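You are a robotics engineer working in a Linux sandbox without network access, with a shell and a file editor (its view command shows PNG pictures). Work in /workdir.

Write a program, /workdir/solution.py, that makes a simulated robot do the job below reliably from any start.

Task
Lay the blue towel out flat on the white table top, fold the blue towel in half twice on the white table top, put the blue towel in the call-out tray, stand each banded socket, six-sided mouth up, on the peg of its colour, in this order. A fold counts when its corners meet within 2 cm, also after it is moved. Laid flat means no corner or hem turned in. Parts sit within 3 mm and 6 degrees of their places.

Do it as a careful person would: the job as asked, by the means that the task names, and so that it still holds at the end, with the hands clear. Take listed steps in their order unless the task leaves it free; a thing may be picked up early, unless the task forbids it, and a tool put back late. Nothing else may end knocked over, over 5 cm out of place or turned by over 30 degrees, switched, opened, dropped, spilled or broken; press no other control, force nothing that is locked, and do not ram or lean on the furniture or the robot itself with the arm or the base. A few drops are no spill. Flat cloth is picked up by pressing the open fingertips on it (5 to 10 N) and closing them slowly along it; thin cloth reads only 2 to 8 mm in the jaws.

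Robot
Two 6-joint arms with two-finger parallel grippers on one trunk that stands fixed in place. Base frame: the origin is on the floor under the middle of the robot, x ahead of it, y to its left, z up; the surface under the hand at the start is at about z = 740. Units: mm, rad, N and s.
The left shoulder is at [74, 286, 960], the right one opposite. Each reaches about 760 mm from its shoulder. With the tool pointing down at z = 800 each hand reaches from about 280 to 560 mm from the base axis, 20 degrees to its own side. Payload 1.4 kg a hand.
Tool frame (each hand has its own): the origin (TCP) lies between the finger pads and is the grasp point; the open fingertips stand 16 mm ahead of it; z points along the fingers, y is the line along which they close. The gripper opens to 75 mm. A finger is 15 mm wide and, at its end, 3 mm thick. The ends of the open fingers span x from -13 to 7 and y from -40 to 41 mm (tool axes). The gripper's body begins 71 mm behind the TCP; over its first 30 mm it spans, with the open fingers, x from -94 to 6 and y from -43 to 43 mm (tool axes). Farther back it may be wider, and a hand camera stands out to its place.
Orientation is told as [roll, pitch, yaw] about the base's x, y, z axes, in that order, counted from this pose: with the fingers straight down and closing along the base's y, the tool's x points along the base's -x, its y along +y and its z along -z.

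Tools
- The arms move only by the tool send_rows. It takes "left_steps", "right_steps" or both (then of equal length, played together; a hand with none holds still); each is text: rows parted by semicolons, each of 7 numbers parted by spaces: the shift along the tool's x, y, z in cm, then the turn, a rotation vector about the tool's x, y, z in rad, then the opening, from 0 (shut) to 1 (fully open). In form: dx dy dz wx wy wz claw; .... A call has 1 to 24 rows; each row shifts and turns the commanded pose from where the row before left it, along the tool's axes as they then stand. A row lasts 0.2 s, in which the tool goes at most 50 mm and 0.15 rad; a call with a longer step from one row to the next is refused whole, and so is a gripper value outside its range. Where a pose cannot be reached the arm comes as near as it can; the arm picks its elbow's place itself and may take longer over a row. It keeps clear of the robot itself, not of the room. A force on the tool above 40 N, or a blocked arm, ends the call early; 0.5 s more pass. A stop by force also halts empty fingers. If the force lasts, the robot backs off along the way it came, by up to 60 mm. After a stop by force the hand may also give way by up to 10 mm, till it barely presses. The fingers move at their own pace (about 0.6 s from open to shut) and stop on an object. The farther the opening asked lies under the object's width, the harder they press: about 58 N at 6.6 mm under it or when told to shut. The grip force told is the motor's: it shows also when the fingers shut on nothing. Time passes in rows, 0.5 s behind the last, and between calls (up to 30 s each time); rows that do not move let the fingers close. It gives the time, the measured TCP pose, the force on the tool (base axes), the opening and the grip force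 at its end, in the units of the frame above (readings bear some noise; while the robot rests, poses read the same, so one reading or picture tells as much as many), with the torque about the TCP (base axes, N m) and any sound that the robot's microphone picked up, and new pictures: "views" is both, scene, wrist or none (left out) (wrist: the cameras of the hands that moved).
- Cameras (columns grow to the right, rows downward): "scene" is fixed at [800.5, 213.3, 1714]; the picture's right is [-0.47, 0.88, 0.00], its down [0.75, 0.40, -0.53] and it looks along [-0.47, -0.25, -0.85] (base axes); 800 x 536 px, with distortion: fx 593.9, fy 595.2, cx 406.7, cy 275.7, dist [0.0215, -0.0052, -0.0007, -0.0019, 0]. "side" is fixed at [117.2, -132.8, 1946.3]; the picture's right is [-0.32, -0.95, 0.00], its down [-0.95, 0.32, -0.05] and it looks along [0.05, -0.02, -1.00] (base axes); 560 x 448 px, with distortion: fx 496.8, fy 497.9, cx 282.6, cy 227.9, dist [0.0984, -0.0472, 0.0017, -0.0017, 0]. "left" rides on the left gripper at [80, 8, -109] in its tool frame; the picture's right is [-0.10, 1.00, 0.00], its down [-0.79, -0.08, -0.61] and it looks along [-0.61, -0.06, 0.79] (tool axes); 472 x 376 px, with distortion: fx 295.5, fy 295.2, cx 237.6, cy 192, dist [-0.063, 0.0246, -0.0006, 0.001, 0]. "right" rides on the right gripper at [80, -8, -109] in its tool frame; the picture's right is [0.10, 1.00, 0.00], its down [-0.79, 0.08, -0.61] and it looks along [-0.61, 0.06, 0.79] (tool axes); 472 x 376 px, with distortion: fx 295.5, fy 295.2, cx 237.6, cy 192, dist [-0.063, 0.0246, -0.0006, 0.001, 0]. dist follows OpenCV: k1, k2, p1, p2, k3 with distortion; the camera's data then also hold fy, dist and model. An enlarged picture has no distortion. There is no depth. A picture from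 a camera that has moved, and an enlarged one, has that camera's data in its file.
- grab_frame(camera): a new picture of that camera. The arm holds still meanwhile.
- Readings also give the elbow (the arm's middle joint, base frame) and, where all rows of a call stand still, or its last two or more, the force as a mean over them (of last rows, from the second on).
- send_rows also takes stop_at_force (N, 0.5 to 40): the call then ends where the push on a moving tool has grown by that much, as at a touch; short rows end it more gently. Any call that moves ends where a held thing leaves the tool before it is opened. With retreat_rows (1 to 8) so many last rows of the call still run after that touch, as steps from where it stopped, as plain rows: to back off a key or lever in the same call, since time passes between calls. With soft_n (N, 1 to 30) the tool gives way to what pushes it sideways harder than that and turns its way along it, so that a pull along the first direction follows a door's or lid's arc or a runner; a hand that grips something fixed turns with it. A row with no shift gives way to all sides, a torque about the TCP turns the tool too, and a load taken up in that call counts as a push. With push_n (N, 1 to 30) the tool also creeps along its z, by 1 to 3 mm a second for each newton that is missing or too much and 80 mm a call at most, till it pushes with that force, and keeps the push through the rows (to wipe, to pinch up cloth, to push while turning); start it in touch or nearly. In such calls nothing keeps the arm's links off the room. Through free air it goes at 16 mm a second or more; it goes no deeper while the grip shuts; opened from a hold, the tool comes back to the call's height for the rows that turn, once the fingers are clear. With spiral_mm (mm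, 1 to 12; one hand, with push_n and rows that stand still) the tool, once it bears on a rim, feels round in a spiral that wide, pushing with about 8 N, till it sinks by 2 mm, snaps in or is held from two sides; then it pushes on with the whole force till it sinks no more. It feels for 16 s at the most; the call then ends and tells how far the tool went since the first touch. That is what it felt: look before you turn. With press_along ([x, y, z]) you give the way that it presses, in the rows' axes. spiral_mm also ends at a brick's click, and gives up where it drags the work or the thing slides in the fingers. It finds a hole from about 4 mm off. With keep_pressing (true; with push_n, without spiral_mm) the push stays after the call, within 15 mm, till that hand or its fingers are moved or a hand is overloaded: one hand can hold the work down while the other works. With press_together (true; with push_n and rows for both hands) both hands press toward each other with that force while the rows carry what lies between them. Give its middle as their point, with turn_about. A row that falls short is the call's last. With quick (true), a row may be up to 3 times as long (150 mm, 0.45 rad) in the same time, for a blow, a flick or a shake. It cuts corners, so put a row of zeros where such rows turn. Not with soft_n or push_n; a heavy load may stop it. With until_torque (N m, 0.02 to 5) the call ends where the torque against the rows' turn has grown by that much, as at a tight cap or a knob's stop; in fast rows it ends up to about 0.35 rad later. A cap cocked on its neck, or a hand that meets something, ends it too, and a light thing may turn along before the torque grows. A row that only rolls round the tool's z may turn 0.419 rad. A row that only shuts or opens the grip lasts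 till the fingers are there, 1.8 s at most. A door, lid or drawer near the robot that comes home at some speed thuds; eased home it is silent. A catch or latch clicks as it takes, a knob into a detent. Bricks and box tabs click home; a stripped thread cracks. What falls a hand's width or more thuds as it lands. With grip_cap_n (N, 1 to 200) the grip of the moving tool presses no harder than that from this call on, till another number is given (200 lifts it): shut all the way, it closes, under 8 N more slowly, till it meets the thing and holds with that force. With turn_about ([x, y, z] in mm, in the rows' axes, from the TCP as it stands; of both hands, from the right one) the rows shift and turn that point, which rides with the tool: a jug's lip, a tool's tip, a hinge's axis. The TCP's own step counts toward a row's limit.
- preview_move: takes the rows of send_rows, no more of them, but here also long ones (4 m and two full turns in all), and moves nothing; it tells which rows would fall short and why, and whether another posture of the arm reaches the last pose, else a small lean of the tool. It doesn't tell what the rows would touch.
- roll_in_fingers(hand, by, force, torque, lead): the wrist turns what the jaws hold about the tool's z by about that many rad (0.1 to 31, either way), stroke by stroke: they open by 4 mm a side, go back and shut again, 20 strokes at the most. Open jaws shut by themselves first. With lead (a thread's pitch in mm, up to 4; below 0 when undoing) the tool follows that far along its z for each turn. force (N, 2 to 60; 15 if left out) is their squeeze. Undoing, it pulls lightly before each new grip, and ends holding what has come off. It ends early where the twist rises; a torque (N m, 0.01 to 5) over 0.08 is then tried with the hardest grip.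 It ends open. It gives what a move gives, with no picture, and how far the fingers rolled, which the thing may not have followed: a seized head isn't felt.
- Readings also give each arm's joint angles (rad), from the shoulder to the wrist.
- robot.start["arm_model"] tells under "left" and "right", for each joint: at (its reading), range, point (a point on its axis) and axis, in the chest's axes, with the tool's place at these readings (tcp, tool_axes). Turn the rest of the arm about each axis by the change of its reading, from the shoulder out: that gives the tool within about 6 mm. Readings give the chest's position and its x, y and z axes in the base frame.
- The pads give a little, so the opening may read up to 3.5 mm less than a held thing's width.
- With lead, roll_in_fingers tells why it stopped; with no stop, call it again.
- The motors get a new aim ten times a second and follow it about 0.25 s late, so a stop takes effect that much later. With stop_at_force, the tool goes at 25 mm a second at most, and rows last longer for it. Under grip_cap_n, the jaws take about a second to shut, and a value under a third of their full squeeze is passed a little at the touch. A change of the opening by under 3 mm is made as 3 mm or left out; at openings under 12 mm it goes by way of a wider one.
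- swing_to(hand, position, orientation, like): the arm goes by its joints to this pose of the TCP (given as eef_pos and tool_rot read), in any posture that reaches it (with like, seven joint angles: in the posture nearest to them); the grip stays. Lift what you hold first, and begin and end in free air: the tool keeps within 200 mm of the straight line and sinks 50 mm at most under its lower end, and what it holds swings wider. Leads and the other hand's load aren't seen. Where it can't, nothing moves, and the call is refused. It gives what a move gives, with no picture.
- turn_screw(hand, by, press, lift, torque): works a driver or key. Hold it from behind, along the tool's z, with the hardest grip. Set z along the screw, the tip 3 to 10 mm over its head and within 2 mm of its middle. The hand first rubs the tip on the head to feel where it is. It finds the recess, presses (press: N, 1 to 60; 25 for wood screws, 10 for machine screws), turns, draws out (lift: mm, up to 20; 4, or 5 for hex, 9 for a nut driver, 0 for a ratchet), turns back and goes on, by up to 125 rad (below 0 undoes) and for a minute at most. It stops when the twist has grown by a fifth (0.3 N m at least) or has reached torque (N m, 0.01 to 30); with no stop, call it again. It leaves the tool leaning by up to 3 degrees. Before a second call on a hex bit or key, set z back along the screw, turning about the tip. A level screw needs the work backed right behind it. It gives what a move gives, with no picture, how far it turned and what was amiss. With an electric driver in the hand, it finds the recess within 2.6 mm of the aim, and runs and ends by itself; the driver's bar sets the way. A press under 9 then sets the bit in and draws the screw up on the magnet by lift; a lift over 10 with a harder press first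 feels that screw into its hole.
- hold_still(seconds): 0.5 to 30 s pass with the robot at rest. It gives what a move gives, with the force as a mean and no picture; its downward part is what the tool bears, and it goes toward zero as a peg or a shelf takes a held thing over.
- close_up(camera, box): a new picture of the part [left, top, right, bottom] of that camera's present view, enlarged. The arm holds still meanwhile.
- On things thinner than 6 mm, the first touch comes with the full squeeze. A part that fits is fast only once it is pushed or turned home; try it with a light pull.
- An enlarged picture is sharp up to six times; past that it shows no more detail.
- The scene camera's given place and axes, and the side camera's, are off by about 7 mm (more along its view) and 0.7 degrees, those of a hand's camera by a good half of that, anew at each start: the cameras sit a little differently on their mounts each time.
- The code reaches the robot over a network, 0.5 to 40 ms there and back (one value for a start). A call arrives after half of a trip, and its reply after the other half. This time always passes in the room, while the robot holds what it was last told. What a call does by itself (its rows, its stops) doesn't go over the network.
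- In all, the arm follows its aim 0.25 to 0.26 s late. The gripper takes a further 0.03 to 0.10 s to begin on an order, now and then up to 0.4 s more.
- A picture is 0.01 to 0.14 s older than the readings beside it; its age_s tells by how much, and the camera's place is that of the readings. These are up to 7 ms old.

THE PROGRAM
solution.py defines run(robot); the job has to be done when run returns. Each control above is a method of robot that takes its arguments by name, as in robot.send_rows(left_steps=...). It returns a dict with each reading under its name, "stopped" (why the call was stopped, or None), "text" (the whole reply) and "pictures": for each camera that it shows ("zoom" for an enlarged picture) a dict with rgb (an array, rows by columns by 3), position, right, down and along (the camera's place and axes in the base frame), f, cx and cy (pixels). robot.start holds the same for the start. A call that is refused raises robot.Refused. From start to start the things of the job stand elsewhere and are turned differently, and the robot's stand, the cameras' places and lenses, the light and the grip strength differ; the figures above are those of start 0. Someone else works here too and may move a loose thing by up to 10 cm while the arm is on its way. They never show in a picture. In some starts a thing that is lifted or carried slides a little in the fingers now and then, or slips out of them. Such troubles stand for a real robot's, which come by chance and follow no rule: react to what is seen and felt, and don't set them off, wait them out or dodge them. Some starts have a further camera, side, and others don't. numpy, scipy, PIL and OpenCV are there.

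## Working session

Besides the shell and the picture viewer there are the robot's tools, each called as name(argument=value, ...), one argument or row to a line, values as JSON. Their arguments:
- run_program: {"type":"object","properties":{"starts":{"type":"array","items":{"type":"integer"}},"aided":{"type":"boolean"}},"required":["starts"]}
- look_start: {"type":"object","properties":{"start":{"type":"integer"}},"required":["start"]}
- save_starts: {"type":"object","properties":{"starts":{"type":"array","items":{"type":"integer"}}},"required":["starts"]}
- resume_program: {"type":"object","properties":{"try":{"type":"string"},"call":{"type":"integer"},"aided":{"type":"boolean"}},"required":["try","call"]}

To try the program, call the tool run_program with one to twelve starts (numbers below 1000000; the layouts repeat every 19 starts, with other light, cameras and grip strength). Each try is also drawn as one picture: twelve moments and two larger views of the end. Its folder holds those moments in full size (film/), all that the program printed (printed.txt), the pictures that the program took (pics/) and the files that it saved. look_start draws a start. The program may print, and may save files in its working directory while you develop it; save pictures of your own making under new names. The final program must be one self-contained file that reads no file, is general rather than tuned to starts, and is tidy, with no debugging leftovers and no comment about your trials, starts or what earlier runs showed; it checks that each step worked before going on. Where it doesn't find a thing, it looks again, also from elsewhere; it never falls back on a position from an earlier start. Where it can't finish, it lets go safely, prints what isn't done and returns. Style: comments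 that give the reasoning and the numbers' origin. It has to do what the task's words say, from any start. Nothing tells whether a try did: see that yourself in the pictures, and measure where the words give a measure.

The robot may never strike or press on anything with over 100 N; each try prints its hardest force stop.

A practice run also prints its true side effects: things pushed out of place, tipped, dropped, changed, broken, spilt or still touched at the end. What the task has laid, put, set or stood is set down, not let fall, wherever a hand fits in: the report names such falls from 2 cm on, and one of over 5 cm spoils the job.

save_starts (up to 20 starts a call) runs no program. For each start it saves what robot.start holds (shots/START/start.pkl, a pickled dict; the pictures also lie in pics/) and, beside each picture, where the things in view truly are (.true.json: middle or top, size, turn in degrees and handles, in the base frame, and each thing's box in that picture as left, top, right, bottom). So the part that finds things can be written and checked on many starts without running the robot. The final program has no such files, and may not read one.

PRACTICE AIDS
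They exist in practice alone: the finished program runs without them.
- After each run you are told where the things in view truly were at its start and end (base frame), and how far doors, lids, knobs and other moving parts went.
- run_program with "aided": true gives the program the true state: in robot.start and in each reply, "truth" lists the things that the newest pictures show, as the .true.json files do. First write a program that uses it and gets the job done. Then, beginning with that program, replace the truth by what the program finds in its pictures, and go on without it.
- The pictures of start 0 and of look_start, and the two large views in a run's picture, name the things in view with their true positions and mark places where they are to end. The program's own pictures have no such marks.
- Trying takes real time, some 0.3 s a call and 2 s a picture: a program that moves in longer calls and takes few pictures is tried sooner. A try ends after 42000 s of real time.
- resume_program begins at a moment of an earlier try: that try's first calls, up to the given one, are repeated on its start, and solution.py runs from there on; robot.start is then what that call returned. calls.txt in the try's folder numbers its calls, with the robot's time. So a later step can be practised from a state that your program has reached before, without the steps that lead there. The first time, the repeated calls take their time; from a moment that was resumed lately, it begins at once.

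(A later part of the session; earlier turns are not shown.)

```bash
cd /workdir && wc -l src/*.py dev/*.py && cat build.sh
```

```text
   144 src/10_geometry.py
    80 src/20_view.py
   242 src/30_rig.py
   268 src/40_rail.py
    70 src/45_table.py
   153 src/50_outline.py
   174 src/60_towel.py
   212 src/62_lay.py
   105 src/64_fold.py
    31 src/80_job.py
    17 dev/cal1.py
    79 dev/cal2.py
    61 dev/cal3.py
    65 dev/cal4.py
  1479 dev/core.py
    90 dev/debug.py
    40 dev/kin.py
    60 dev/lib0.py
    16 dev/m.py
    17 dev/off.py
    23 dev/p10.py
    18 dev/p11.py
    21 dev/p12.py
    16 dev/p13.py
    33 dev/p14.py
    73 dev/p15.py
    11 dev/p16.py
    10 dev/p6.py
    36 dev/p7.py
    48 dev/p8.py
    22 dev/p9.py
    75 dev/pc.py
    45 dev/probe1.py
    22 dev/probe2.py
    22 dev/probe3.py
    22 dev/probe4.py
     8 dev/probe5.py
     4 dev/q.py
    16 dev/sheet.py
    13 dev/t1.py
    16 dev/t10.py
     9 dev/t2.py
     8 dev/t3.py
    23 dev/t4.py
    11 dev/t5.py
    15 dev/t6.py
    10 dev/t7.py
    23 dev/t8.py
    17 dev/t9.py
  4073 total
#!/bin/bash
# build.sh            -> final program;  build.sh dev/x.py -> with debug hooks and that run()
cd /workdir
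if [ -z "$1" ]; then cat src/[0-9]*.py > solution.py; else cat src/[0-9]*.py dev/debug.py "$@" > solution.py; fi
python3 -c "import ast;ast.parse(open('solution.py').read())"
cat src/[0-9]*.py > dev/core.py
```

```bash
cd /workdir && cat src/10_geometry.py src/20_view.py
```

```text
import cv2
import numpy as np
from scipy import ndimage
from scipy.optimize import least_squares, linear_sum_assignment
from scipy.spatial.transform import Rotation

HANDS = ('left', 'right')
UP = np.array([0.0, 0.0, 1.0])
TABLE_Z = 740.0  # given in the task


# ----------------------------------------------------------------------------------------------
# Geometry and the arms' kinematics
# ----------------------------------------------------------------------------------------------

def rot(v):
    """Rotation matrix of a rotation vector."""
    return cv2.Rodrigues(np.asarray(v, float))[0]


def rotvec(R):
    return Rotation.from_matrix(R).as_rotvec()


def unit(v):
    v = np.asarray(v, float)
    return v / max(np.linalg.norm(v), 1e-9)


def dist(a, b):
    """Distance on the table, heights left aside."""
    return np.hypot(*np.moveaxis(np.asarray(a, float)[..., :2] - np.asarray(b, float)[..., :2], -1, 0))


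def at_height(p, z):
    p = np.asarray(p, float)
    return np.concatenate([p[..., :2], np.broadcast_to(np.asarray(z, float)[..., None], p.shape[:-1] + (1,))], -1)


def heading(v):
    return np.arctan2(v[1], v[0])


def toward(angle):
    return np.array([np.cos(angle), np.sin(angle), 0.0])


def wrap(angle):
    return (angle + np.pi) % (2 * np.pi) - np.pi


FINGERS_DOWN = np.diag([-1.0, 1.0, -1.0])


def aim(yaw, lean=0.0):
    """Tool axes with the fingers leaning from straight down toward `yaw`; the jaws close level."""
    return rot([0, 0, yaw]) @ rot([0, -lean, 0]) @ FINGERS_DOWN


# Link lengths and joint ranges as robot.start["arm_model"] gives them. The joints are taken as
# base turn, shoulder, elbow, wrist pitch, wrist yaw and roll.
SHOULDER = {'left': np.array([60.0, 300.0, 960.0]), 'right': np.array([60.0, -300.0, 960.0])}
SHOULDER_OUT, UPPER_ARM, FOREARM, FOREARM_BEND, WRIST = 20.0, 264.0, 252.24, 0.2402, 74.0
WRIST_TO_TCP = np.array([43.6, 0.0, 166.5])
JOINT_LOW = np.array([-2.58, -1.535, FOREARM_BEND, -1.535, -1.535, -2.059])
JOINT_HIGH = np.array([2.58, 2.059, 3.054, 1.535, 1.535, 2.059])


def chain(hand, q):
    """Places of shoulder, elbow, wrist pitch, wrist yaw and TCP, and the tool's axes."""
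    R = rot([0, 0, q[0]])
    points = [SHOULDER[hand] + R[:, 0] * SHOULDER_OUT]
    for length, pitch in ((UPPER_ARM, q[1]), (FOREARM, q[1] + q[2] - FOREARM_BEND), (WRIST, q[1] + q[2] + q[3])):
        points.append(points[-1] + length * (np.sin(pitch) * R[:, 0] + np.cos(pitch) * UP))
    R = R @ rot([0, q[1] + q[2] + q[3], 0]) @ rot([-q[4], 0, 0]) @ rot([0, 0, q[5]])
    return np.array(points + [points[-1] + R @ WRIST_TO_TCP]), R


def joints_for(hand, p, R):
    """Closed-form inverse of chain(), elbow up. Out of reach, the elbow comes out past its stop."""
    w = p - R @ WRIST_TO_TCP - SHOULDER[hand]
    turn = heading(w)
    out, side, z = toward(turn), toward(turn + np.pi / 2), R[:, 2]
    pitch = np.arctan2(z @ out, z[2]) % (2 * np.pi)
    r, h = w @ out - SHOULDER_OUT - WRIST * np.sin(pitch), w[2] - WRIST * np.cos(pitch)
    c = (r * r + h * h - UPPER_ARM ** 2 - FOREARM ** 2) / (2 * UPPER_ARM * FOREARM)
    bend = np.arccos(max(c, -1.0)) if c <= 1 else 1 - c
    shoulder = np.arctan2(r, h) - np.arctan2(FOREARM * np.sin(bend), UPPER_ARM + FOREARM * np.cos(bend))
    x0 = out * np.cos(pitch) - UP * np.sin(pitch)
    return np.array([turn, shoulder, bend + FOREARM_BEND, pitch - shoulder - bend - FOREARM_BEND,
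                     np.arcsin(np.clip(z @ side, -1, 1)), np.arctan2(R[:, 0] @ np.cross(z, x0), R[:, 0] @ x0)])


class Arm:
    """Converts between what the motors read and where the hand truly is.

    The task says that the two differ by millimetres and 2 to 6 degrees. That is modelled by a zero
    error of each joint, sag of the three pitch joints in step with the hand's lever about them,
    a shift of the whole arm and an error of the camera's mount. `error` holds these 18 numbers.
    """
    SPREAD = np.r_[0.02, 0.02, 0.02, 0.05, 0.05, 0.05,  # joint zeros, rad
                   0.02, 0.02, 0.02,                    # sag, rad per metre of lever
                   2.0, 2.0, 2.0,                       # shift, mm
                   3.0, 3.0, 4.0, 0.006, 0.006, 0.006]  # mount: "a good half" of 7 mm and 0.7 degrees
    USUAL = np.r_[np.zeros(6), 0.02, 0.02, 0.02, np.zeros(9)]

    def __init__(self, hand, start):
        self.hand = hand
        self.error = self.USUAL.copy()
        p, R = self.read(start)
        view = View(start['pictures'][hand])
        self.mount = R.T @ (view.p - p), R.T @ view.R

    def read(self, reply):
        return (np.array(reply[self.hand + '_eef_pos'], float),
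                Rotation.from_euler('xyz', reply[self.hand + '_tool_rot']).as_matrix() @ FINGERS_DOWN)

    def joint_error(self, q, error):
        points, _ = chain(self.hand, q)
        levers = (points[4] - points[:3]) @ toward(q[0]) / 1000
        return error[:6] + np.r_[0, error[6:9] * levers, 0, 0]

    def true_pose(self, q, error=None):
        error = self.error if error is None else error
        points, R = chain(self.hand, q + self.joint_error(q, error))
        return points[4] + error[9:12], R

    def motor_joints(self, p, R):
        q = joints_for(self.hand, p - self.error[9:12], R)
        return q - self.joint_error(q - self.error[:6], self.error)

    def room(self, p, R):
        """How far (rad) the nearest joint stays from its stop; below zero the pose is out of reach."""
        q = self.motor_joints(p, R)
        return min((q - JOINT_LOW).min(), (JOINT_HIGH - q).min())

    def camera_in_tool(self, error=None):
        error = self.error if error is None else error
        return self.mount[0] + error[12:15], rot(error[15:18]) @ self.mount[1]

    def camera_pose(self, q, error=None):
        p, R = self.true_pose(q, error)
        place, axes = self.camera_in_tool(error)
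        return p + R @ place, R @ axes


# ----------------------------------------------------------------------------------------------
# Pictures
# ----------------------------------------------------------------------------------------------

class View:
    """A picture with its lens and its camera's pose (the reported one, unless another is given)."""

    def __init__(self, picture, p=None, R=None):
        self.picture = picture
        self.rgb = picture['rgb']
        self.size = np.array(self.rgb.shape[1::-1])
        self.focal = np.array([picture['f'], picture.get('fy', picture['f'])])
        self.centre = np.array([picture['cx'], picture['cy']])
        self.lens = np.asarray(picture.get('dist', np.zeros(5)), float)
        if R is None:
            p = np.array(picture['position'], float)
            R = Rotation.from_matrix(np.stack([picture[k] for k in ('right', 'down', 'along')], 1)).as_matrix()
        self.p, self.R = p, R

    def moved(self, step, about):
        """The same picture as if taken from a pose shifted by step[:3] and turned by step[3:]."""
        Q = rot(step[3:])
        return View(self.picture, about + Q @ (self.p - about) + step[:3], Q @ self.R)

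    def pixels(self, points):
        d = (np.asarray(points, float) - self.p) @ self.R
        z = np.maximum(d[..., 2], 1.0)
        x, y = d[..., 0] / z, d[..., 1] / z
        if self.lens.any():
            k1, k2, p1, p2, _ = self.lens
            r2 = np.minimum(x * x + y * y, 1.5)  # the polynomial folds back far outside the picture
            k = 1 + k1 * r2 + k2 * r2 * r2
            x, y = x * k + 2 * p1 * x * y + p2 * (r2 + 2 * x * x), y * k + p1 * (r2 + 2 * y * y) + 2 * p2 * x * y
        return np.stack([x, y], -1) * self.focal + self.centre

    def shows(self, points, border=0):
        uv = self.pixels(points)
        return ((uv >= border) & (uv <= self.size - 1 - border)).all(-1)

    def rays(self, pixels):
        xy = (np.asarray(pixels, float) - self.centre) / self.focal
        if self.lens.any():
            xy = cv2.undistortPoints(xy.reshape(-1, 1, 2), np.eye(3), self.lens).reshape(xy.shape)
        return np.concatenate([xy, np.ones_like(xy[..., :1])], -1) @ self.R.T

    def on_level(self, pixels, z):
        """Where the pixels' rays meet the level plane at height z."""
        d = self.rays(pixels)
        return self.p + d * ((z - self.p[2]) / np.minimum(d[..., 2], -1e-3))[..., None]

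    def sample(self, points, image=None):
        """The image's values (colours, unless another image is given) at points; NaN outside."""
        uv = self.pixels(points).astype(np.float32)
        shape = uv.shape[:-1]
        uv = uv.reshape(shape[0], -1, 2)
        image = np.asarray(self.rgb if image is None else image, np.float32)
        out = cv2.remap(image, uv[..., 0], uv[..., 1], cv2.INTER_LINEAR, borderValue=(np.nan,) * 4)
        return out.reshape(shape + image.shape[2:])


class Plan:
    """A square grid on a level plane, for pictures resampled as seen from straight above."""

    def __init__(self, centre, half, cell):
        self.cell = cell
        self.count = int(2 * half / cell) + 1
        self.origin = np.asarray(centre, float) - [half, half, 0]

    def points(self):
        steps = np.arange(self.count) * self.cell
        x, y = np.meshgrid(steps, steps)
        return self.origin + np.stack([x, y, np.zeros_like(x)], -1)

    def place(self, cells):
        return at_height(np.asarray(cells, float) * self.cell + self.origin[:2], self.origin[2])

    def cells(self, points):
        return (np.asarray(points, float)[..., :2] - self.origin[:2]) / self.cell
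```

```bash
cd /workdir && cat src/30_rig.py
```

```text
# ----------------------------------------------------------------------------------------------
# Moving and looking, in the true frame
# ----------------------------------------------------------------------------------------------

class GiveUp(Exception):
    """The job cannot be carried on; the text says why."""


FULL_OPENING = 75.0
FINGER_END = np.array([-3.0, 0.0, 16.0])  # middle of the fingers' ends in the tool frame (task)
FINGER_APEX = np.array([[6.0, -39.3, 16.0], [6.0, 39.3, 16.0]])  # the open fingers' corners nearest the camera
ROWS_PER_CALL = 24
ROW_TURN = 0.12  # rad a row, under the 0.15 allowed
CHEST = np.array([[-130.0, -430.0, 780.0], [150.0, 430.0, 850.0]])  # the block that bears the arms, from pictures
# Points on the gripper's body (task), on the wrist behind it and on the camera's case, in the tool frame.
HAND_HULL = np.array([(x, y, z) for xs, ys, zs in (((-94, -37, 20), (-45, 0, 45), (-71, -101)), ((-85, 0), (-40, 40), (-140, -200)),
                                                   ((66, 97), (-24, 24), (-95, -125))) for x in xs for y in ys for z in zs], float)


def chest_gap(points):
    return np.linalg.norm(np.maximum(np.maximum(CHEST[0] - points, points - CHEST[1]), 0), axis=-1)


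def yaw_of(R):
    return heading(np.cross(R[:, 1], UP))


def hull(tip, R):
    return tip + (HAND_HULL - FINGER_END) @ R.T


class Rig:
    """The robot with calibrated poses. A hand's pose is (place of the fingers' end, tool axes)."""

    def __init__(self, robot):
        self.robot = robot
        self.reply = robot.start
        self.arms = {hand: Arm(hand, robot.start) for hand in HANDS}
        self.fixed = {name: View(picture) for name, picture in robot.start['pictures'].items() if name not in HANDS}
        self.lenses = {name: View(picture) for name, picture in robot.start['pictures'].items()}
        self.jaws = {hand: FULL_OPENING for hand in HANDS}
        self.ground = lambda points: TABLE_Z  # height of what stands under the points, once that is known

    def call(self, control, **arguments):
        reply = getattr(self.robot, control)(**arguments)
        if 'left_eef_pos' in reply:
            self.reply = reply
        return reply

    def joints(self, hand):
        return joints_for(hand, *self.arms[hand].read(self.reply))

    def pose(self, hand):
        p, R = self.arms[hand].true_pose(self.joints(hand))
        return p + R @ FINGER_END, R

    def tip(self, hand):
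        return self.pose(hand)[0]

    def axes(self, hand):
        return self.pose(hand)[1]

    def opening(self, hand):
        return self.reply[hand + '_opening']

    def joints_at(self, hand, tip, R):
        return self.arms[hand].motor_joints(tip - R @ FINGER_END, R)

    def room(self, hand, tip, R):
        """How freely the hand takes the pose: rad to a joint's stop, with 100 mm to chest or table counted as 1."""
        points = hull(tip, R)
        gap = min(chest_gap(np.vstack([points, tip])).min() - 5, (points[:, 2] - self.ground(points)).min())
        return min(self.arms[hand].room(tip - R @ FINGER_END, R), gap / 100)

    def body(self, hand, tip, R):
        """Points all along the arm and round the hand."""
        points, _ = chain(hand, self.joints_at(hand, tip, R))
        return np.vstack([np.linspace(a, b, 5) for a, b in zip(points, points[1:])] + [hull(tip, R)])

    def arm_gap(self, poses):
        """Between the two arms. Under some 45 mm the robot holds them back, and does not tell."""
        left, right = (self.body(hand, *(poses.get(hand) or self.pose(hand))) for hand in HANDS)
        return np.linalg.norm(left[:, None] - right, axis=-1).min()

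    def leg(self, hand, begin, end, count):
        """Motor joints along a straight line, or along an even joint move if the line leaves the reach."""
        (p0, R0), (p1, R1) = begin, end
        parts = np.arange(1, count + 1) / count
        turn = rotvec(R0.T @ R1)
        line = np.array([self.joints_at(hand, p0 + s * (p1 - p0), R0 @ rot(s * turn)) for s in parts])
        first = self.joints_at(hand, p0, R0)
        jumps = np.abs(np.diff(np.vstack([first, line]), axis=0)).max()
        if (line > JOINT_LOW).all() and (line < JOINT_HIGH).all() and jumps < 0.5:
            return line
        return first + parts[:, None] * (np.clip(line[-1], JOINT_LOW + 0.02, JOINT_HIGH - 0.02) - first)

    def move(self, paths, speed=200.0, rest=0, **options):
        """Leads the hands through their poses together, at `speed` mm a second at most.

        Each move starts from the measured pose, so what the soft joints fell short of before is
        made good. Returns the last reply; its "stopped" tells if the move ended early.
        """
        paths = {hand: [self.pose(hand)] + [self.within_reach(hand, *pose, margin=0.0) for pose in path] for hand, path in paths.items()}
        poses = {hand: [self.arms[hand].read(self.reply)] for hand in paths}
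        for k in range(1, max(map(len, paths.values()))):
            ends = {hand: (path[min(k - 1, len(path) - 1)], path[min(k, len(path) - 1)]) for hand, path in paths.items()}
            count, over = 1, max(max(np.linalg.norm(b[0] - a[0]) / (0.2 * speed),
                                     np.linalg.norm(rotvec(a[1].T @ b[1])) / ROW_TURN) for a, b in ends.values())
            while True:
                count = max(1, int(np.ceil(count * over)))
                legs = {hand: [(points[4], R) for points, R in (chain(hand, q) for q in self.leg(hand, *ends[hand], count))]
                        for hand in paths}
                over = max(max(np.linalg.norm(b[0] - a[0]) / 49, np.linalg.norm(rotvec(a[1].T @ b[1])) / 0.147)
                           for hand in paths for a, b in zip(poses[hand][-1:] + legs[hand], legs[hand]))
                if over <= 1:
                    break
            for hand in paths:
                poses[hand] += legs[hand]
        rows = {hand: [np.r_[a[1].T @ (b[0] - a[0]) / 10, rotvec(a[1].T @ b[1]), self.jaws[hand] / FULL_OPENING]
                       for a, b in zip(chain_, chain_[1:] + chain_[-1:] * rest)] for hand, chain_ in poses.items()}
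        return self.send(rows, **options)

    def send(self, rows, **options):
        count = len(next(iter(rows.values())))
        for first in range(0, count, ROWS_PER_CALL):
            steps = {hand + '_steps': ';'.join(' '.join('%.5f' % v for v in row) for row in part[first:first + ROWS_PER_CALL])
                     for hand, part in rows.items()}
            reply = self.call('send_rows', **steps, **options)
            if reply['stopped']:
                break
        return reply

    def go(self, hand, tip, R=None, **options):
        return self.move({hand: [(np.asarray(tip, float), self.axes(hand) if R is None else R)]}, **options)

    def shift(self, hands, by, **options):
        hands = [hands] if isinstance(hands, str) else hands
        return self.move({hand: [(self.tip(hand) + by, self.axes(hand))] for hand in hands}, **options)

    def set_jaws(self, hands, openings, **options):
        """One row for each opening (mm) while the hands stand still."""
        hands = [hands] if isinstance(hands, str) else hands
        self.jaws.update({hand: openings[-1] for hand in hands})
        return self.send({hand: [np.r_[np.zeros(6), o / FULL_OPENING] for o in openings] for hand in hands}, **options)

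    def camera_pose(self, name):
        if name in HANDS:
            return self.arms[name].camera_pose(self.joints(name))
        return self.fixed[name].p, self.fixed[name].R

    def look(self, name):
        picture = self.call('grab_frame', camera=name)['pictures'][name]
        return View(picture, *self.camera_pose(name))

    def outlook(self, name):
        """The camera's present pose and lens, without taking a picture."""
        return View(self.lenses[name].picture, *self.camera_pose(name))

    def look_at(self, name, points):
        """An enlarged picture that just holds the points, as far as the camera covers them."""
        whole = self.outlook(name)
        uv = np.clip(whole.pixels(points).reshape(-1, 2), 0, whole.size)
        share = np.clip((np.ptp(uv, axis=0) / whole.size).max(), 1 / 6, 1)  # sharp up to six times (task)
        half = share * whole.size / 2
        middle = np.clip((uv.min(0) + uv.max(0)) / 2, half, whole.size - half)
        box = [int(v) for v in np.r_[middle - half, middle + half]]
        picture = self.call('close_up', camera=name, box=box)['pictures']['zoom']
        return View(picture, *self.camera_pose(name))

    def parked(self, hand):
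        """Swung out to its own side, a hand hides nothing of the table from the fixed cameras."""
        yaw = 1.6 if hand == 'left' else -1.6
        return at_height(SHOULDER[hand] + 260 * toward(yaw), 950), aim(yaw)

    def park(self, hands=HANDS):
        """Parks the hands together, and one by one if they stop each other."""
        for group in [hands] + [[hand] for hand in hands] * 2:
            away = [hand for hand in group if np.linalg.norm(self.tip(hand) - self.parked(hand)[0]) > 30]
            if away:
                self.jaws.update({hand: FULL_OPENING for hand in away})
                self.move({hand: self.way_to(hand, *self.parked(hand)) for hand in away}, speed=240)

    def way_to(self, hand, tip, R, over=TABLE_Z + 130):
        """Poses that rise, travel and sink. The default height clears even the crumpled towel.

        The travel keeps on an arc round the shoulder, as a straight line could cut the chest.
        """
        now, R0 = self.pose(hand)
        way = []
        if now[2] < over - 15:
            way.append(self.within_reach(hand, at_height(now, over), R0))
        a, b = now - SHOULDER[hand], tip - SHOULDER[hand]
        if abs(wrap(heading(b) - heading(a))) > 0.9:
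            q = (self.joints_at(hand, *(way[-1] if way else (now, R0)))
                 + self.joints_at(hand, *self.within_reach(hand, at_height(tip, max(over, tip[2])), R))) / 2
            p, middle = self.arms[hand].true_pose(q)
            way.append((p + middle @ FINGER_END, middle))
        if tip[2] < over - 15:
            way.append(self.within_reach(hand, at_height(tip, over), R))
        return way + [(tip, R)]

    def within_reach(self, hand, tip, R, margin=0.08):
        """The pose itself, or one with the fingers leaning outward, then raised, then drawn in, as little as needed."""
        outward = unit(at_height(tip - SHOULDER[hand], 0))
        for short in (0, 25, 50, 100):
            for rise in range(0, 100, 12):
                for lean in np.arange(0, 1.5, 0.05):
                    pose = tip + rise * UP - short * outward, rot(np.cross(outward, UP) * lean) @ R
                    if self.room(hand, *pose) > margin:
                        return pose
        return tip, R

    def reached(self, hand, tip):
        return np.linalg.norm(self.tip(hand) - tip) < 15  # the soft joints rest up to a centimetre off (task)

    def clear_of_fingers(self, hand, view, points):
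        """Which points the hand's camera sees past its open fingers."""
        place, axes = self.arms[hand].camera_in_tool()
        sight = (points - view.p) @ view.R @ axes.T
        # Where the sight lines pass the fingers' face that is turned to the camera.
        _, y, z = np.moveaxis(place + sight * ((FINGER_APEX[0, 0] - place[0]) / np.minimum(sight[..., :1], -1e-3)), -1, 0)
        return view.shows(points) & ((z > 24) | ((np.abs(y) < 32) & (z > -30)))

    def carry_poses(self, hand, points, yaw):
        """Poses through the points with one yaw, as near to the wanted one as the arm allows."""
        best = (np.inf, None)
        for turn in sorted(np.arange(-3.0, 3.1, 0.2), key=abs):
            poses = [self.within_reach(hand, point, aim(yaw + turn)) for point in points]
            miss = max(np.linalg.norm(pose[0] - point) + 1000 * (self.room(hand, *pose) < 0.05) for pose, point in zip(poses, points))
            best = min(best, (miss + 25 * abs(turn), poses), key=lambda choice: choice[0])
            if best[0] <= 25 * abs(turn) + 5:
                break
        return best[1]

    def least_lean(self, hand, points, yaw):
        """The least lean with which level jaws reach all the points, or None."""
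        for lean in list(np.arange(0, 0.85, 0.05)) + [-0.1, -0.2, -0.3]:
            if all(self.room(hand, point, aim(yaw, lean)) > 0.06 for point in points):
                return lean
        return None
```

```bash
cd /workdir && cat src/40_rail.py src/45_table.py
```

```text
# ----------------------------------------------------------------------------------------------
# The tray's peg rail, and calibration on it
# ----------------------------------------------------------------------------------------------

# The rail's frame: origin on the middle disc, x toward the tray's bay, y toward the red end.
# Its measures (mm) and colours were taken from close-ups of the tray.
COLOURS = ('red', 'blue', 'green', 'yellow', 'purple', 'orange', 'white', 'black', 'pink')
DISC_RGB = np.array([(220, 70, 60), (80, 130, 220), (70, 190, 110), (240, 225, 110), (160, 110, 215),
                     (235, 140, 80), (240, 240, 240), (60, 60, 62), (235, 130, 205)], float)
RAIL_GREY = 115.0
RAIL_Z = TABLE_Z + 14.0
PEG_PITCH, PEG_RADIUS, PEG_HEIGHT, DISC_RADIUS = 35.1, 4.5, 14.0, 14.45
STRIP_NEAR, STRIP_FAR = -20.7, -37.0  # the white strip with the numbers
PEGS = np.array([[0.0, (4 - k) * PEG_PITCH, 0.0] for k in range(9)])
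TRAY_X, TRAY_Y = (-44.0, 226.0), 165.0
BAY_CENTRE = np.array([125.0, 0.0, TABLE_Z + 4 - RAIL_Z])


class Rail:
    def __init__(self, x, y, yaw):
        self.origin, self.yaw = np.array([x, y, RAIL_Z]), yaw
        self.R = rot([0, 0, yaw])

    def place(self, local):
        return self.origin + np.asarray(local, float) @ self.R.T

    def local(self, points):
        return (np.asarray(points, float) - self.origin) @ self.R

    def tray_gap(self, points):
        """Distance of points from the tray, on the table."""
        x, y, _ = np.moveaxis(self.local(points), -1, 0)
        return np.hypot(np.maximum(np.maximum(TRAY_X[0] - x, x - TRAY_X[1]), 0), np.maximum(np.abs(y) - TRAY_Y, 0))

    def covers(self, points):
        """Which points lie on the rail, whose blue and purple discs could pass for cloth."""
        x, y, _ = np.moveaxis(self.local(points), -1, 0)
        return (np.abs(x) < 28) & (np.abs(y) < TRAY_Y - 25)

    def seen_from(self, view):
        """The view with its pose told in the rail's frame."""
        return View(view.picture, self.local(view.p), self.R.T @ view.R)


def chroma(rgb):
    r, g, b = np.moveaxis(rgb, -1, 0)
    return np.stack([r - g, b - g, (r + g + b) / 6], -1).astype(np.float32)


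def search_rail(view, around, reach, yaws):
    """Matches a drawing of the rail against the view from above. Returns its score and the rail."""
    cell = 3.0
    plan = Plan(at_height(around, RAIL_Z), reach + 168, cell)
    seen = chroma(np.nan_to_num(view.sample(plan.points()), nan=RAIL_GREY))
    grid = Plan([0, 0, 0], 168, cell).points()
    best = (-1.0, None)
    for yaw in yaws:
        local = grid @ rot([0, 0, yaw])
        drawn = np.full(local.shape, RAIL_GREY)
        drawn[local[..., 0] < STRIP_NEAR] = 215
        for peg, colour in zip(PEGS, DISC_RGB):
            drawn[dist(local, peg) < DISC_RADIUS] = colour
            drawn[dist(local, peg) < PEG_RADIUS] = 50
        inside = (local[..., 0] > STRIP_FAR) & (local[..., 0] < 20) & (np.abs(local[..., 1]) < 158)
        drawn = chroma(drawn)
        drawn = (drawn - drawn[inside].mean(0)) * inside[..., None]
        score = cv2.matchTemplate(seen, drawn, cv2.TM_CCORR) / (drawn ** 2).sum()
        _, top, _, where = cv2.minMaxLoc(score)
        if top > best[0]:
            best = top, Rail(*plan.place(np.array(where) + 168 / cell)[:2], yaw)
    return best


def rail_outline():
    """Points on the discs' rims and the strip's edge, their normals and the colour step across them."""
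    ring = np.array([toward(a) for a in np.linspace(0, 2 * np.pi, 28, endpoint=False)])
    along = np.arange(-150, 151, 6.0)
    points = [peg + DISC_RADIUS * ring for peg in PEGS] + [np.c_[0 * along + STRIP_NEAR, along, 0 * along]]
    normals = [ring] * 9 + [np.tile([-1.0, 0, 0], (len(along), 1))]
    steps = [np.tile(unit(RAIL_GREY - c), (len(ring), 1)) for c in DISC_RGB] + [np.tile(unit([1, 1, 1]), (len(along), 1))]
    return np.vstack(points), np.vstack(normals), np.vstack(steps)


def peak_of(curves, steps):
    """Place (between samples) and height of each curve's highest point."""
    rows = np.arange(len(curves))
    i = np.clip(curves.argmax(1), 1, len(steps) - 2)
    a, b, c = curves[rows, i - 1], curves[rows, i], curves[rows, i + 1]
    return steps[i] + (steps[1] - steps[0]) * np.clip(0.5 * (a - c) / np.minimum(a - 2 * b + c, -1e-6), -1, 1), b


def fit_rail(view, reaches=(6, 4, 2.5, 1.5), spread=(30, 30, 30, 0.1, 0.1, 0.1)):
    """Refines a view's pose in the rail's frame on the rail's edges.

    Returns the view, its pose's covariance and the number of edge points that fit.
    """
    points, normals, steps = rail_outline()
    zero, spread, total = np.zeros(3), np.array(spread, float), np.zeros(6)
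    for reach in reaches:
        across = np.arange(-reach - 1, reach + 1.01, 0.25)
        profile = (view.sample(points[:, None] + normals[:, None] * across[:, None]) * steps[:, None]).sum(-1)
        slope = np.nan_to_num(ndimage.gaussian_filter1d(profile, 2.5, order=1, axis=1))[:, 4:-4]
        offset, strength = peak_of(slope, across[4:-4])
        ok = (strength > 2.0) & (np.abs(offset) < reach - 0.3)
        found = points[ok] + normals[ok] * offset[ok, None]
        pixels = view.pixels(found)
        tangent = view.pixels(found + 0.5 * np.cross(UP, normals[ok])) - pixels
        normal = tangent[:, ::-1] * [1, -1] / np.maximum(np.linalg.norm(tangent, axis=1, keepdims=True), 1e-9)
        grain = max(0.4, 0.3 * view.focal[0] / np.linalg.norm(view.p))  # 0.4 px, or 0.3 mm if that is more

        def misfit(step):
            off = ((view.moved(step, zero).pixels(points[ok]) - pixels) * normal).sum(1) / grain
            return np.r_[off, (total + step) / spread]

        fit = least_squares(misfit, np.zeros(6), loss='soft_l1' if reach > 3 else 'cauchy', x_scale=spread)
        view, total = view.moved(fit.x, zero), total + fit.x
    return view, np.linalg.inv(fit.jac.T @ fit.jac + np.diag(spread ** -2)), int((np.abs(fit.fun[:-6]) < 1.5).sum())


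def find_finger_apexes(views, expected):
    """The fingers ride with the camera, so their outline is the edge that all of its pictures share."""
    # Outline of the finger on the picture's left, in px from its apex; the other is its mirror image.
    outline = np.array([(-17.7, 20), (-2.5, 1), (-1, 0), (1.5, 0), (3.3, 1), (4.6, 4), (7.2, 20)])
    apexes = []
    for (u, v), mirror in zip(np.round(expected).astype(int), (1, -1)):
        kernel = np.zeros((2, 45 * 8, 45 * 8), np.float32)
        for a, b in zip(outline, outline[1:]):
            outward = unit((b - a)[::-1] * [1, -1]) * [mirror, 1]
            for point in np.linspace(a, b, 8 * int(np.linalg.norm(b - a)), endpoint=False) * [mirror, 1]:
                column, row = np.round(8 * (point + 22.5)).astype(int)
                kernel[:, row, column] += outward * (3 if point[1] < 4 else 1)
        kernel = kernel.reshape(2, 45, 8, 45, 8).sum((2, 4))
        patches = np.log(20.0 + np.array([view.rgb[v - 34:v + 35, u - 34:u + 35].mean(-1) for view in views]))
        slopes = [np.median(ndimage.gaussian_filter(patches, (0, 0.8, 0.8), order), 0) for order in ((0, 0, 1), (0, 1, 0))]
        score = sum(cv2.matchTemplate(s.astype(np.float32), k, cv2.TM_CCORR) for s, k in zip(slopes, kernel))
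        row, column = np.unravel_index(score.argmax(), score.shape)
        steps = np.arange(-12.0, 13)  # the rail alone gives the mount to some 3 mm, or 7 px
        apexes.append([u + peak_of(score[None, row], steps)[0][0], v + peak_of(score.T[None, column], steps)[0][0]])
    return np.array(apexes)


class Calibration:
    """Brings both arms and the fixed cameras into one frame by pictures of the rail."""
    FIXED_SPREAD = np.r_[7.0, 7.0, 10.0, 0.01, 0.01, 0.01]  # in the camera's axes: 7 mm, 0.7 degrees (task)
    # What the arm's model leaves unexplained in one picture: play in the joints, noise of the readings.
    SLACK = np.diag(np.r_[0.7, 0.7, 0.7, 0.004, 0.004, 0.004] ** 2)

    def __init__(self, rig):
        self.rig = rig
        self.rail = None
        self.reported = dict(rig.fixed)
        self.sightings = []
        self.apexes = {}

    def run(self):
        self.rig.park()
        self.rail = self.locate_rail()
        for name in self.rig.fixed:
            corners = self.rail.place([(x, y, 0) for x in (-70, 50) for y in (-190, 190)])
            self.add(name, self.rig.look_at(name, corners))
        for hand in HANDS:
            self.calibrate(hand)

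    def locate_rail(self):
        """Searches the fixed cameras' pictures, then those of the hands from a few places."""
        def views():
            for name in self.rig.fixed:
                yield self.rig.look(name)
            for hand, yaw in (('left', 0.2), ('left', -0.5), ('right', 0.5), ('right', -0.2)):
                self.rig.move({hand: self.rig.way_to(hand, at_height(SHOULDER[hand] + 260 * toward(yaw), 990), aim(yaw, 0.2))})
                yield self.rig.look(hand)
                self.rig.park()

        for view in views():
            score, rail = search_rail(view, [450, 0, 0], 700, np.radians(np.arange(-180, 180, 5)))
            if score > 0.3:
                _, rail = search_rail(view, rail.origin, 30, rail.yaw + np.radians(np.arange(-4, 5)))
                if fit_rail(rail.seen_from(view))[2] > 100:
                    return rail
        raise GiveUp('the tray with its pegs was not found')

    def add(self, name, view):
        """Notes where the view shows the rail, if it shows enough of it."""
        # In a flat view, the wrist's error of up to 8 degrees stretches the rail, so tilts are tried too.
        across = unit(np.cross(self.rail.origin - view.p, UP))
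        tilts = np.arange(-0.15, 0.16, 0.025) if name in HANDS else [0.0]
        tried = [view.moved(np.r_[0, 0, 0, across * tilt], view.p) for tilt in tilts]
        yaws = self.rail.yaw + np.radians(np.arange(-12, 13, 3))
        (score, rail), tilted = max(((search_rail(t, self.rail.origin, 54, yaws), t) for t in tried), key=lambda found: found[0][0])
        fitted, covariance, count = fit_rail(rail.seen_from(tilted), spread=(30, 30, 30, 0.15, 0.15, 0.15))
        if score < 0.2 or count < 150:
            return False
        joints = self.rig.joints(name) if name in HANDS else None
        self.sightings.append((name, joints, fitted, np.linalg.inv(np.linalg.cholesky(4 * covariance + self.SLACK))))
        return True

    def postures(self, hand):
        """Poses that see the rail and differ in each wrist joint and in the arm's stretch."""
        bearing = heading(self.rail.origin - SHOULDER[hand])
        for yaw, lean, tilt, far in ((0.0, 0.1, 0.0, 0), (0.7, 0.0, 0.0, 60), (0.5, 0.55, 0.3, 0), (0.0, 0.75, 0.0, 0),
                                     (-0.5, 0.45, -0.3, 40), (-0.8, -0.1, 0.0, 0), (0.0, -0.25, 0.0, 90),
                                     (0.3, 0.3, -0.25, 100), (-0.3, 0.6, 0.25, 80)):
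            choices = []
            for more in np.arange(0, 0.75, 0.15):
                for turn in (1.0, 0.6, 0.3):
                    R = aim(bearing + yaw * turn, lean + more) @ rot([tilt, 0, 0])
                    sight = R @ unit([-0.4, 0, 0.94])  # through the part of the picture that is clear of the fingers
                    for span in np.arange(250.0, 520, 30):
                        camera = self.rail.origin - sight * (span + far)
                        tip = camera + R @ (FINGER_END - self.rig.arms[hand].mount[0])
                        if min(tip[2], camera[2] - 40) > TABLE_Z + 135 and min(camera[0], tip[0] - 40) > 190 \
                                and self.rig.room(hand, tip, R) > 0.15:
                            choices.append((span + 300 * more - 200 * turn, tip, R))
                            break
            if choices:
                yield min(choices, key=lambda choice: choice[0])[1:]

    def calibrate(self, hand):
        rig, views, good = self.rig, [], 0
        for pose in self.postures(hand):
            rig.move({hand: rig.way_to(hand, *pose)}, speed=240, rest=1)
            views.append(rig.look(hand))
            if self.add(hand, views[-1]):
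                good += 1
                self.solve()
            if good == 7:
                break
        if good < 3:
            raise GiveUp('the %s hand could not be calibrated on the peg rail' % hand)
        lens = View(views[0].picture, *rig.arms[hand].camera_in_tool())
        self.apexes[hand] = find_finger_apexes(views, lens.pixels(FINGER_APEX))
        self.solve()
        rig.park([hand])

    def fixed_pose(self, name, error):
        view = self.reported[name]
        return view.p + view.R @ error[:3], view.R @ rot(error[3:])

    def solve(self):
        arms, names = self.rig.arms, list(self.reported)
        usual = np.r_[self.rail.origin[:2], self.rail.yaw, Arm.USUAL, Arm.USUAL, np.zeros(6 * len(names))]
        spread = np.r_[100, 100, 0.3, Arm.SPREAD, Arm.SPREAD, np.tile(self.FIXED_SPREAD, len(names))]

        def unpack(x):
            parts = np.split(usual + x * spread, np.cumsum([3, 18, 18] + [6] * len(names))[:-1])
            return Rail(*parts[0]), dict(zip(HANDS + tuple(names), parts[1:]))

        def misfit(x):
            rail, errors = unpack(x)
            out = [x]
            for name, joints, fitted, weight in self.sightings:
                p, R = arms[name].camera_pose(joints, errors[name]) if name in HANDS else self.fixed_pose(name, errors[name])
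                Q = rail.R.T @ R @ fitted.R.T
                off = weight @ np.r_[rail.local(p) - Q @ fitted.p, cv2.Rodrigues(Q)[0].ravel()]
                out.append(off / (1 + (off @ off) / 25) ** 0.25)  # a false sighting must not rule the fit
            for hand, apexes in self.apexes.items():
                lens = View(self.rig.lenses[hand].picture, *arms[hand].camera_in_tool(errors[hand]))
                off = (lens.pixels(FINGER_APEX) - apexes) / 0.8
                out.append((off / (1 + (off * off).sum(1, keepdims=True) / 9) ** 0.25).ravel())
            return np.concatenate(out)

        self.rail, errors = unpack(least_squares(misfit, np.zeros(len(usual)), max_nfev=15).x)
        for hand in HANDS:
            arms[hand].error = errors[hand]
        for name in names:
            self.rig.fixed[name] = View(self.reported[name].picture, *self.fixed_pose(name, errors[name]))


# ----------------------------------------------------------------------------------------------
# The room on the table
# ----------------------------------------------------------------------------------------------

class TableEdge:
    """The table's front edge: the one long line before the tray that all views put in the same place."""

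    def __init__(self, rail, views):
        """`views` have their poses in the rail's frame."""
        across, along = np.arange(-380.0, -80), np.arange(-420.0, 200, 8)
        best = (-1.0, 0.0, 0.0)
        for slant in np.arange(-0.2, 0.201, 0.01):  # the tray may stand some 10 degrees askew
            points = at_height(np.stack(np.broadcast_arrays(across + slant * along[:, None], along[:, None]), -1), TABLE_Z - RAIL_Z)
            votes = 0
            for view in views:
                light = np.log(20 + view.sample(points).mean(-1))
                slope = np.abs(ndimage.gaussian_filter1d(light, 1.5, order=1, axis=1))
                line = np.nan_to_num(np.minimum(slope, 0.015)).mean(0)
                votes = votes + ndimage.maximum_filter1d(line - ndimage.median_filter(line, 31), 5)
            votes = votes * (np.abs(across - across.mean()) < 130)  # the filters fail at the ends
            best = max(best, (votes.max(), across[votes.argmax()], slant))
        self.point = rail.place([best[1], 0, 0])
        self.inward = rail.R @ unit([1, -best[2], 0])

    def depth(self, points):
        return (np.asarray(points, float) - self.point) @ self.inward


class Lane:
    """Where the towel is laid out: from its near left corner, `out` runs away from the robot and
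    `side` to the right. The left hand holds the left end, the right hand the right end."""

    def __init__(self, rail, edge, sockets):
        x, y, yaw = (a.reshape(-1, 1) for a in np.meshgrid(np.arange(195.0, 400, 10), np.arange(-450.0, 450, 10),
                                                           np.arange(-0.6, 0.61, 0.05)))
        origin = np.c_[x, y, 0 * x + CLOTH_Z]
        out, side = np.c_[np.cos(yaw), np.sin(yaw), 0 * x], np.c_[np.sin(yaw), -np.cos(yaw), 0 * x]
        near_left, far_left = origin, origin + TOWEL_SHORT * out
        near_right, far_right = near_left + TOWEL_DIAGONAL * side, far_left + TOWEL_DIAGONAL * side
        corners = np.array([near_left, far_left, near_right, far_right])
        beside = np.abs(rail.local(corners)[..., 1]).min(0) - TRAY_Y
        one_side = np.ptp(np.sign(rail.local(corners)[..., 1]), axis=0) == 0
        # 45 mm before the chest leaves room for the gripper's body over the near hem.
        fits = one_side & (beside > 55) & (edge.depth(corners).min(0) > 30) & (corners[..., 0].min(0) >= CHEST[1, 0] + 45)
        # The near corners are pinched, which takes 100 mm more of the reach than letting go does.
        strain = np.max([dist(near_left, SHOULDER['left']) + 100, dist(far_left, SHOULDER['left']),
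                         dist(near_right, SHOULDER['right']) + 60, dist(far_right, SHOULDER['right']), dist(far_left, SHOULDER['right'])], 0)
        cost = np.maximum(strain, 560) + 0.1 * strain + 60 * np.abs(yaw[:, 0]) + 1e4 * ~fits
        for socket in sockets:  # one that stands in the way has to be moved first
            cost = cost + 15 * (self.gap_of(socket - origin, out, side) < SOCKET_BERTH)
        best = cost.argmin()
        if not fits[best]:
            raise GiveUp('there is no room on the table to lay the towel out')
        self.origin, self.out, self.side = origin[best], out[best], side[best]

    @staticmethod
    def gap_of(offset, out, side):
        u, v = (offset * out).sum(-1), (offset * side).sum(-1)
        return np.hypot(u - np.clip(u, 0, TOWEL_SHORT), v - np.clip(v, 0, TOWEL_DIAGONAL))

    def gap(self, points):
        return self.gap_of(points - self.origin, self.out, self.side)

    def place(self, out, side, height=0.0):
        return self.origin + out * self.out + side * self.side + height * UP


SOCKET_BERTH = 65.0  # between a socket's middle and the cloth, as the hanging towel swings and flares
```

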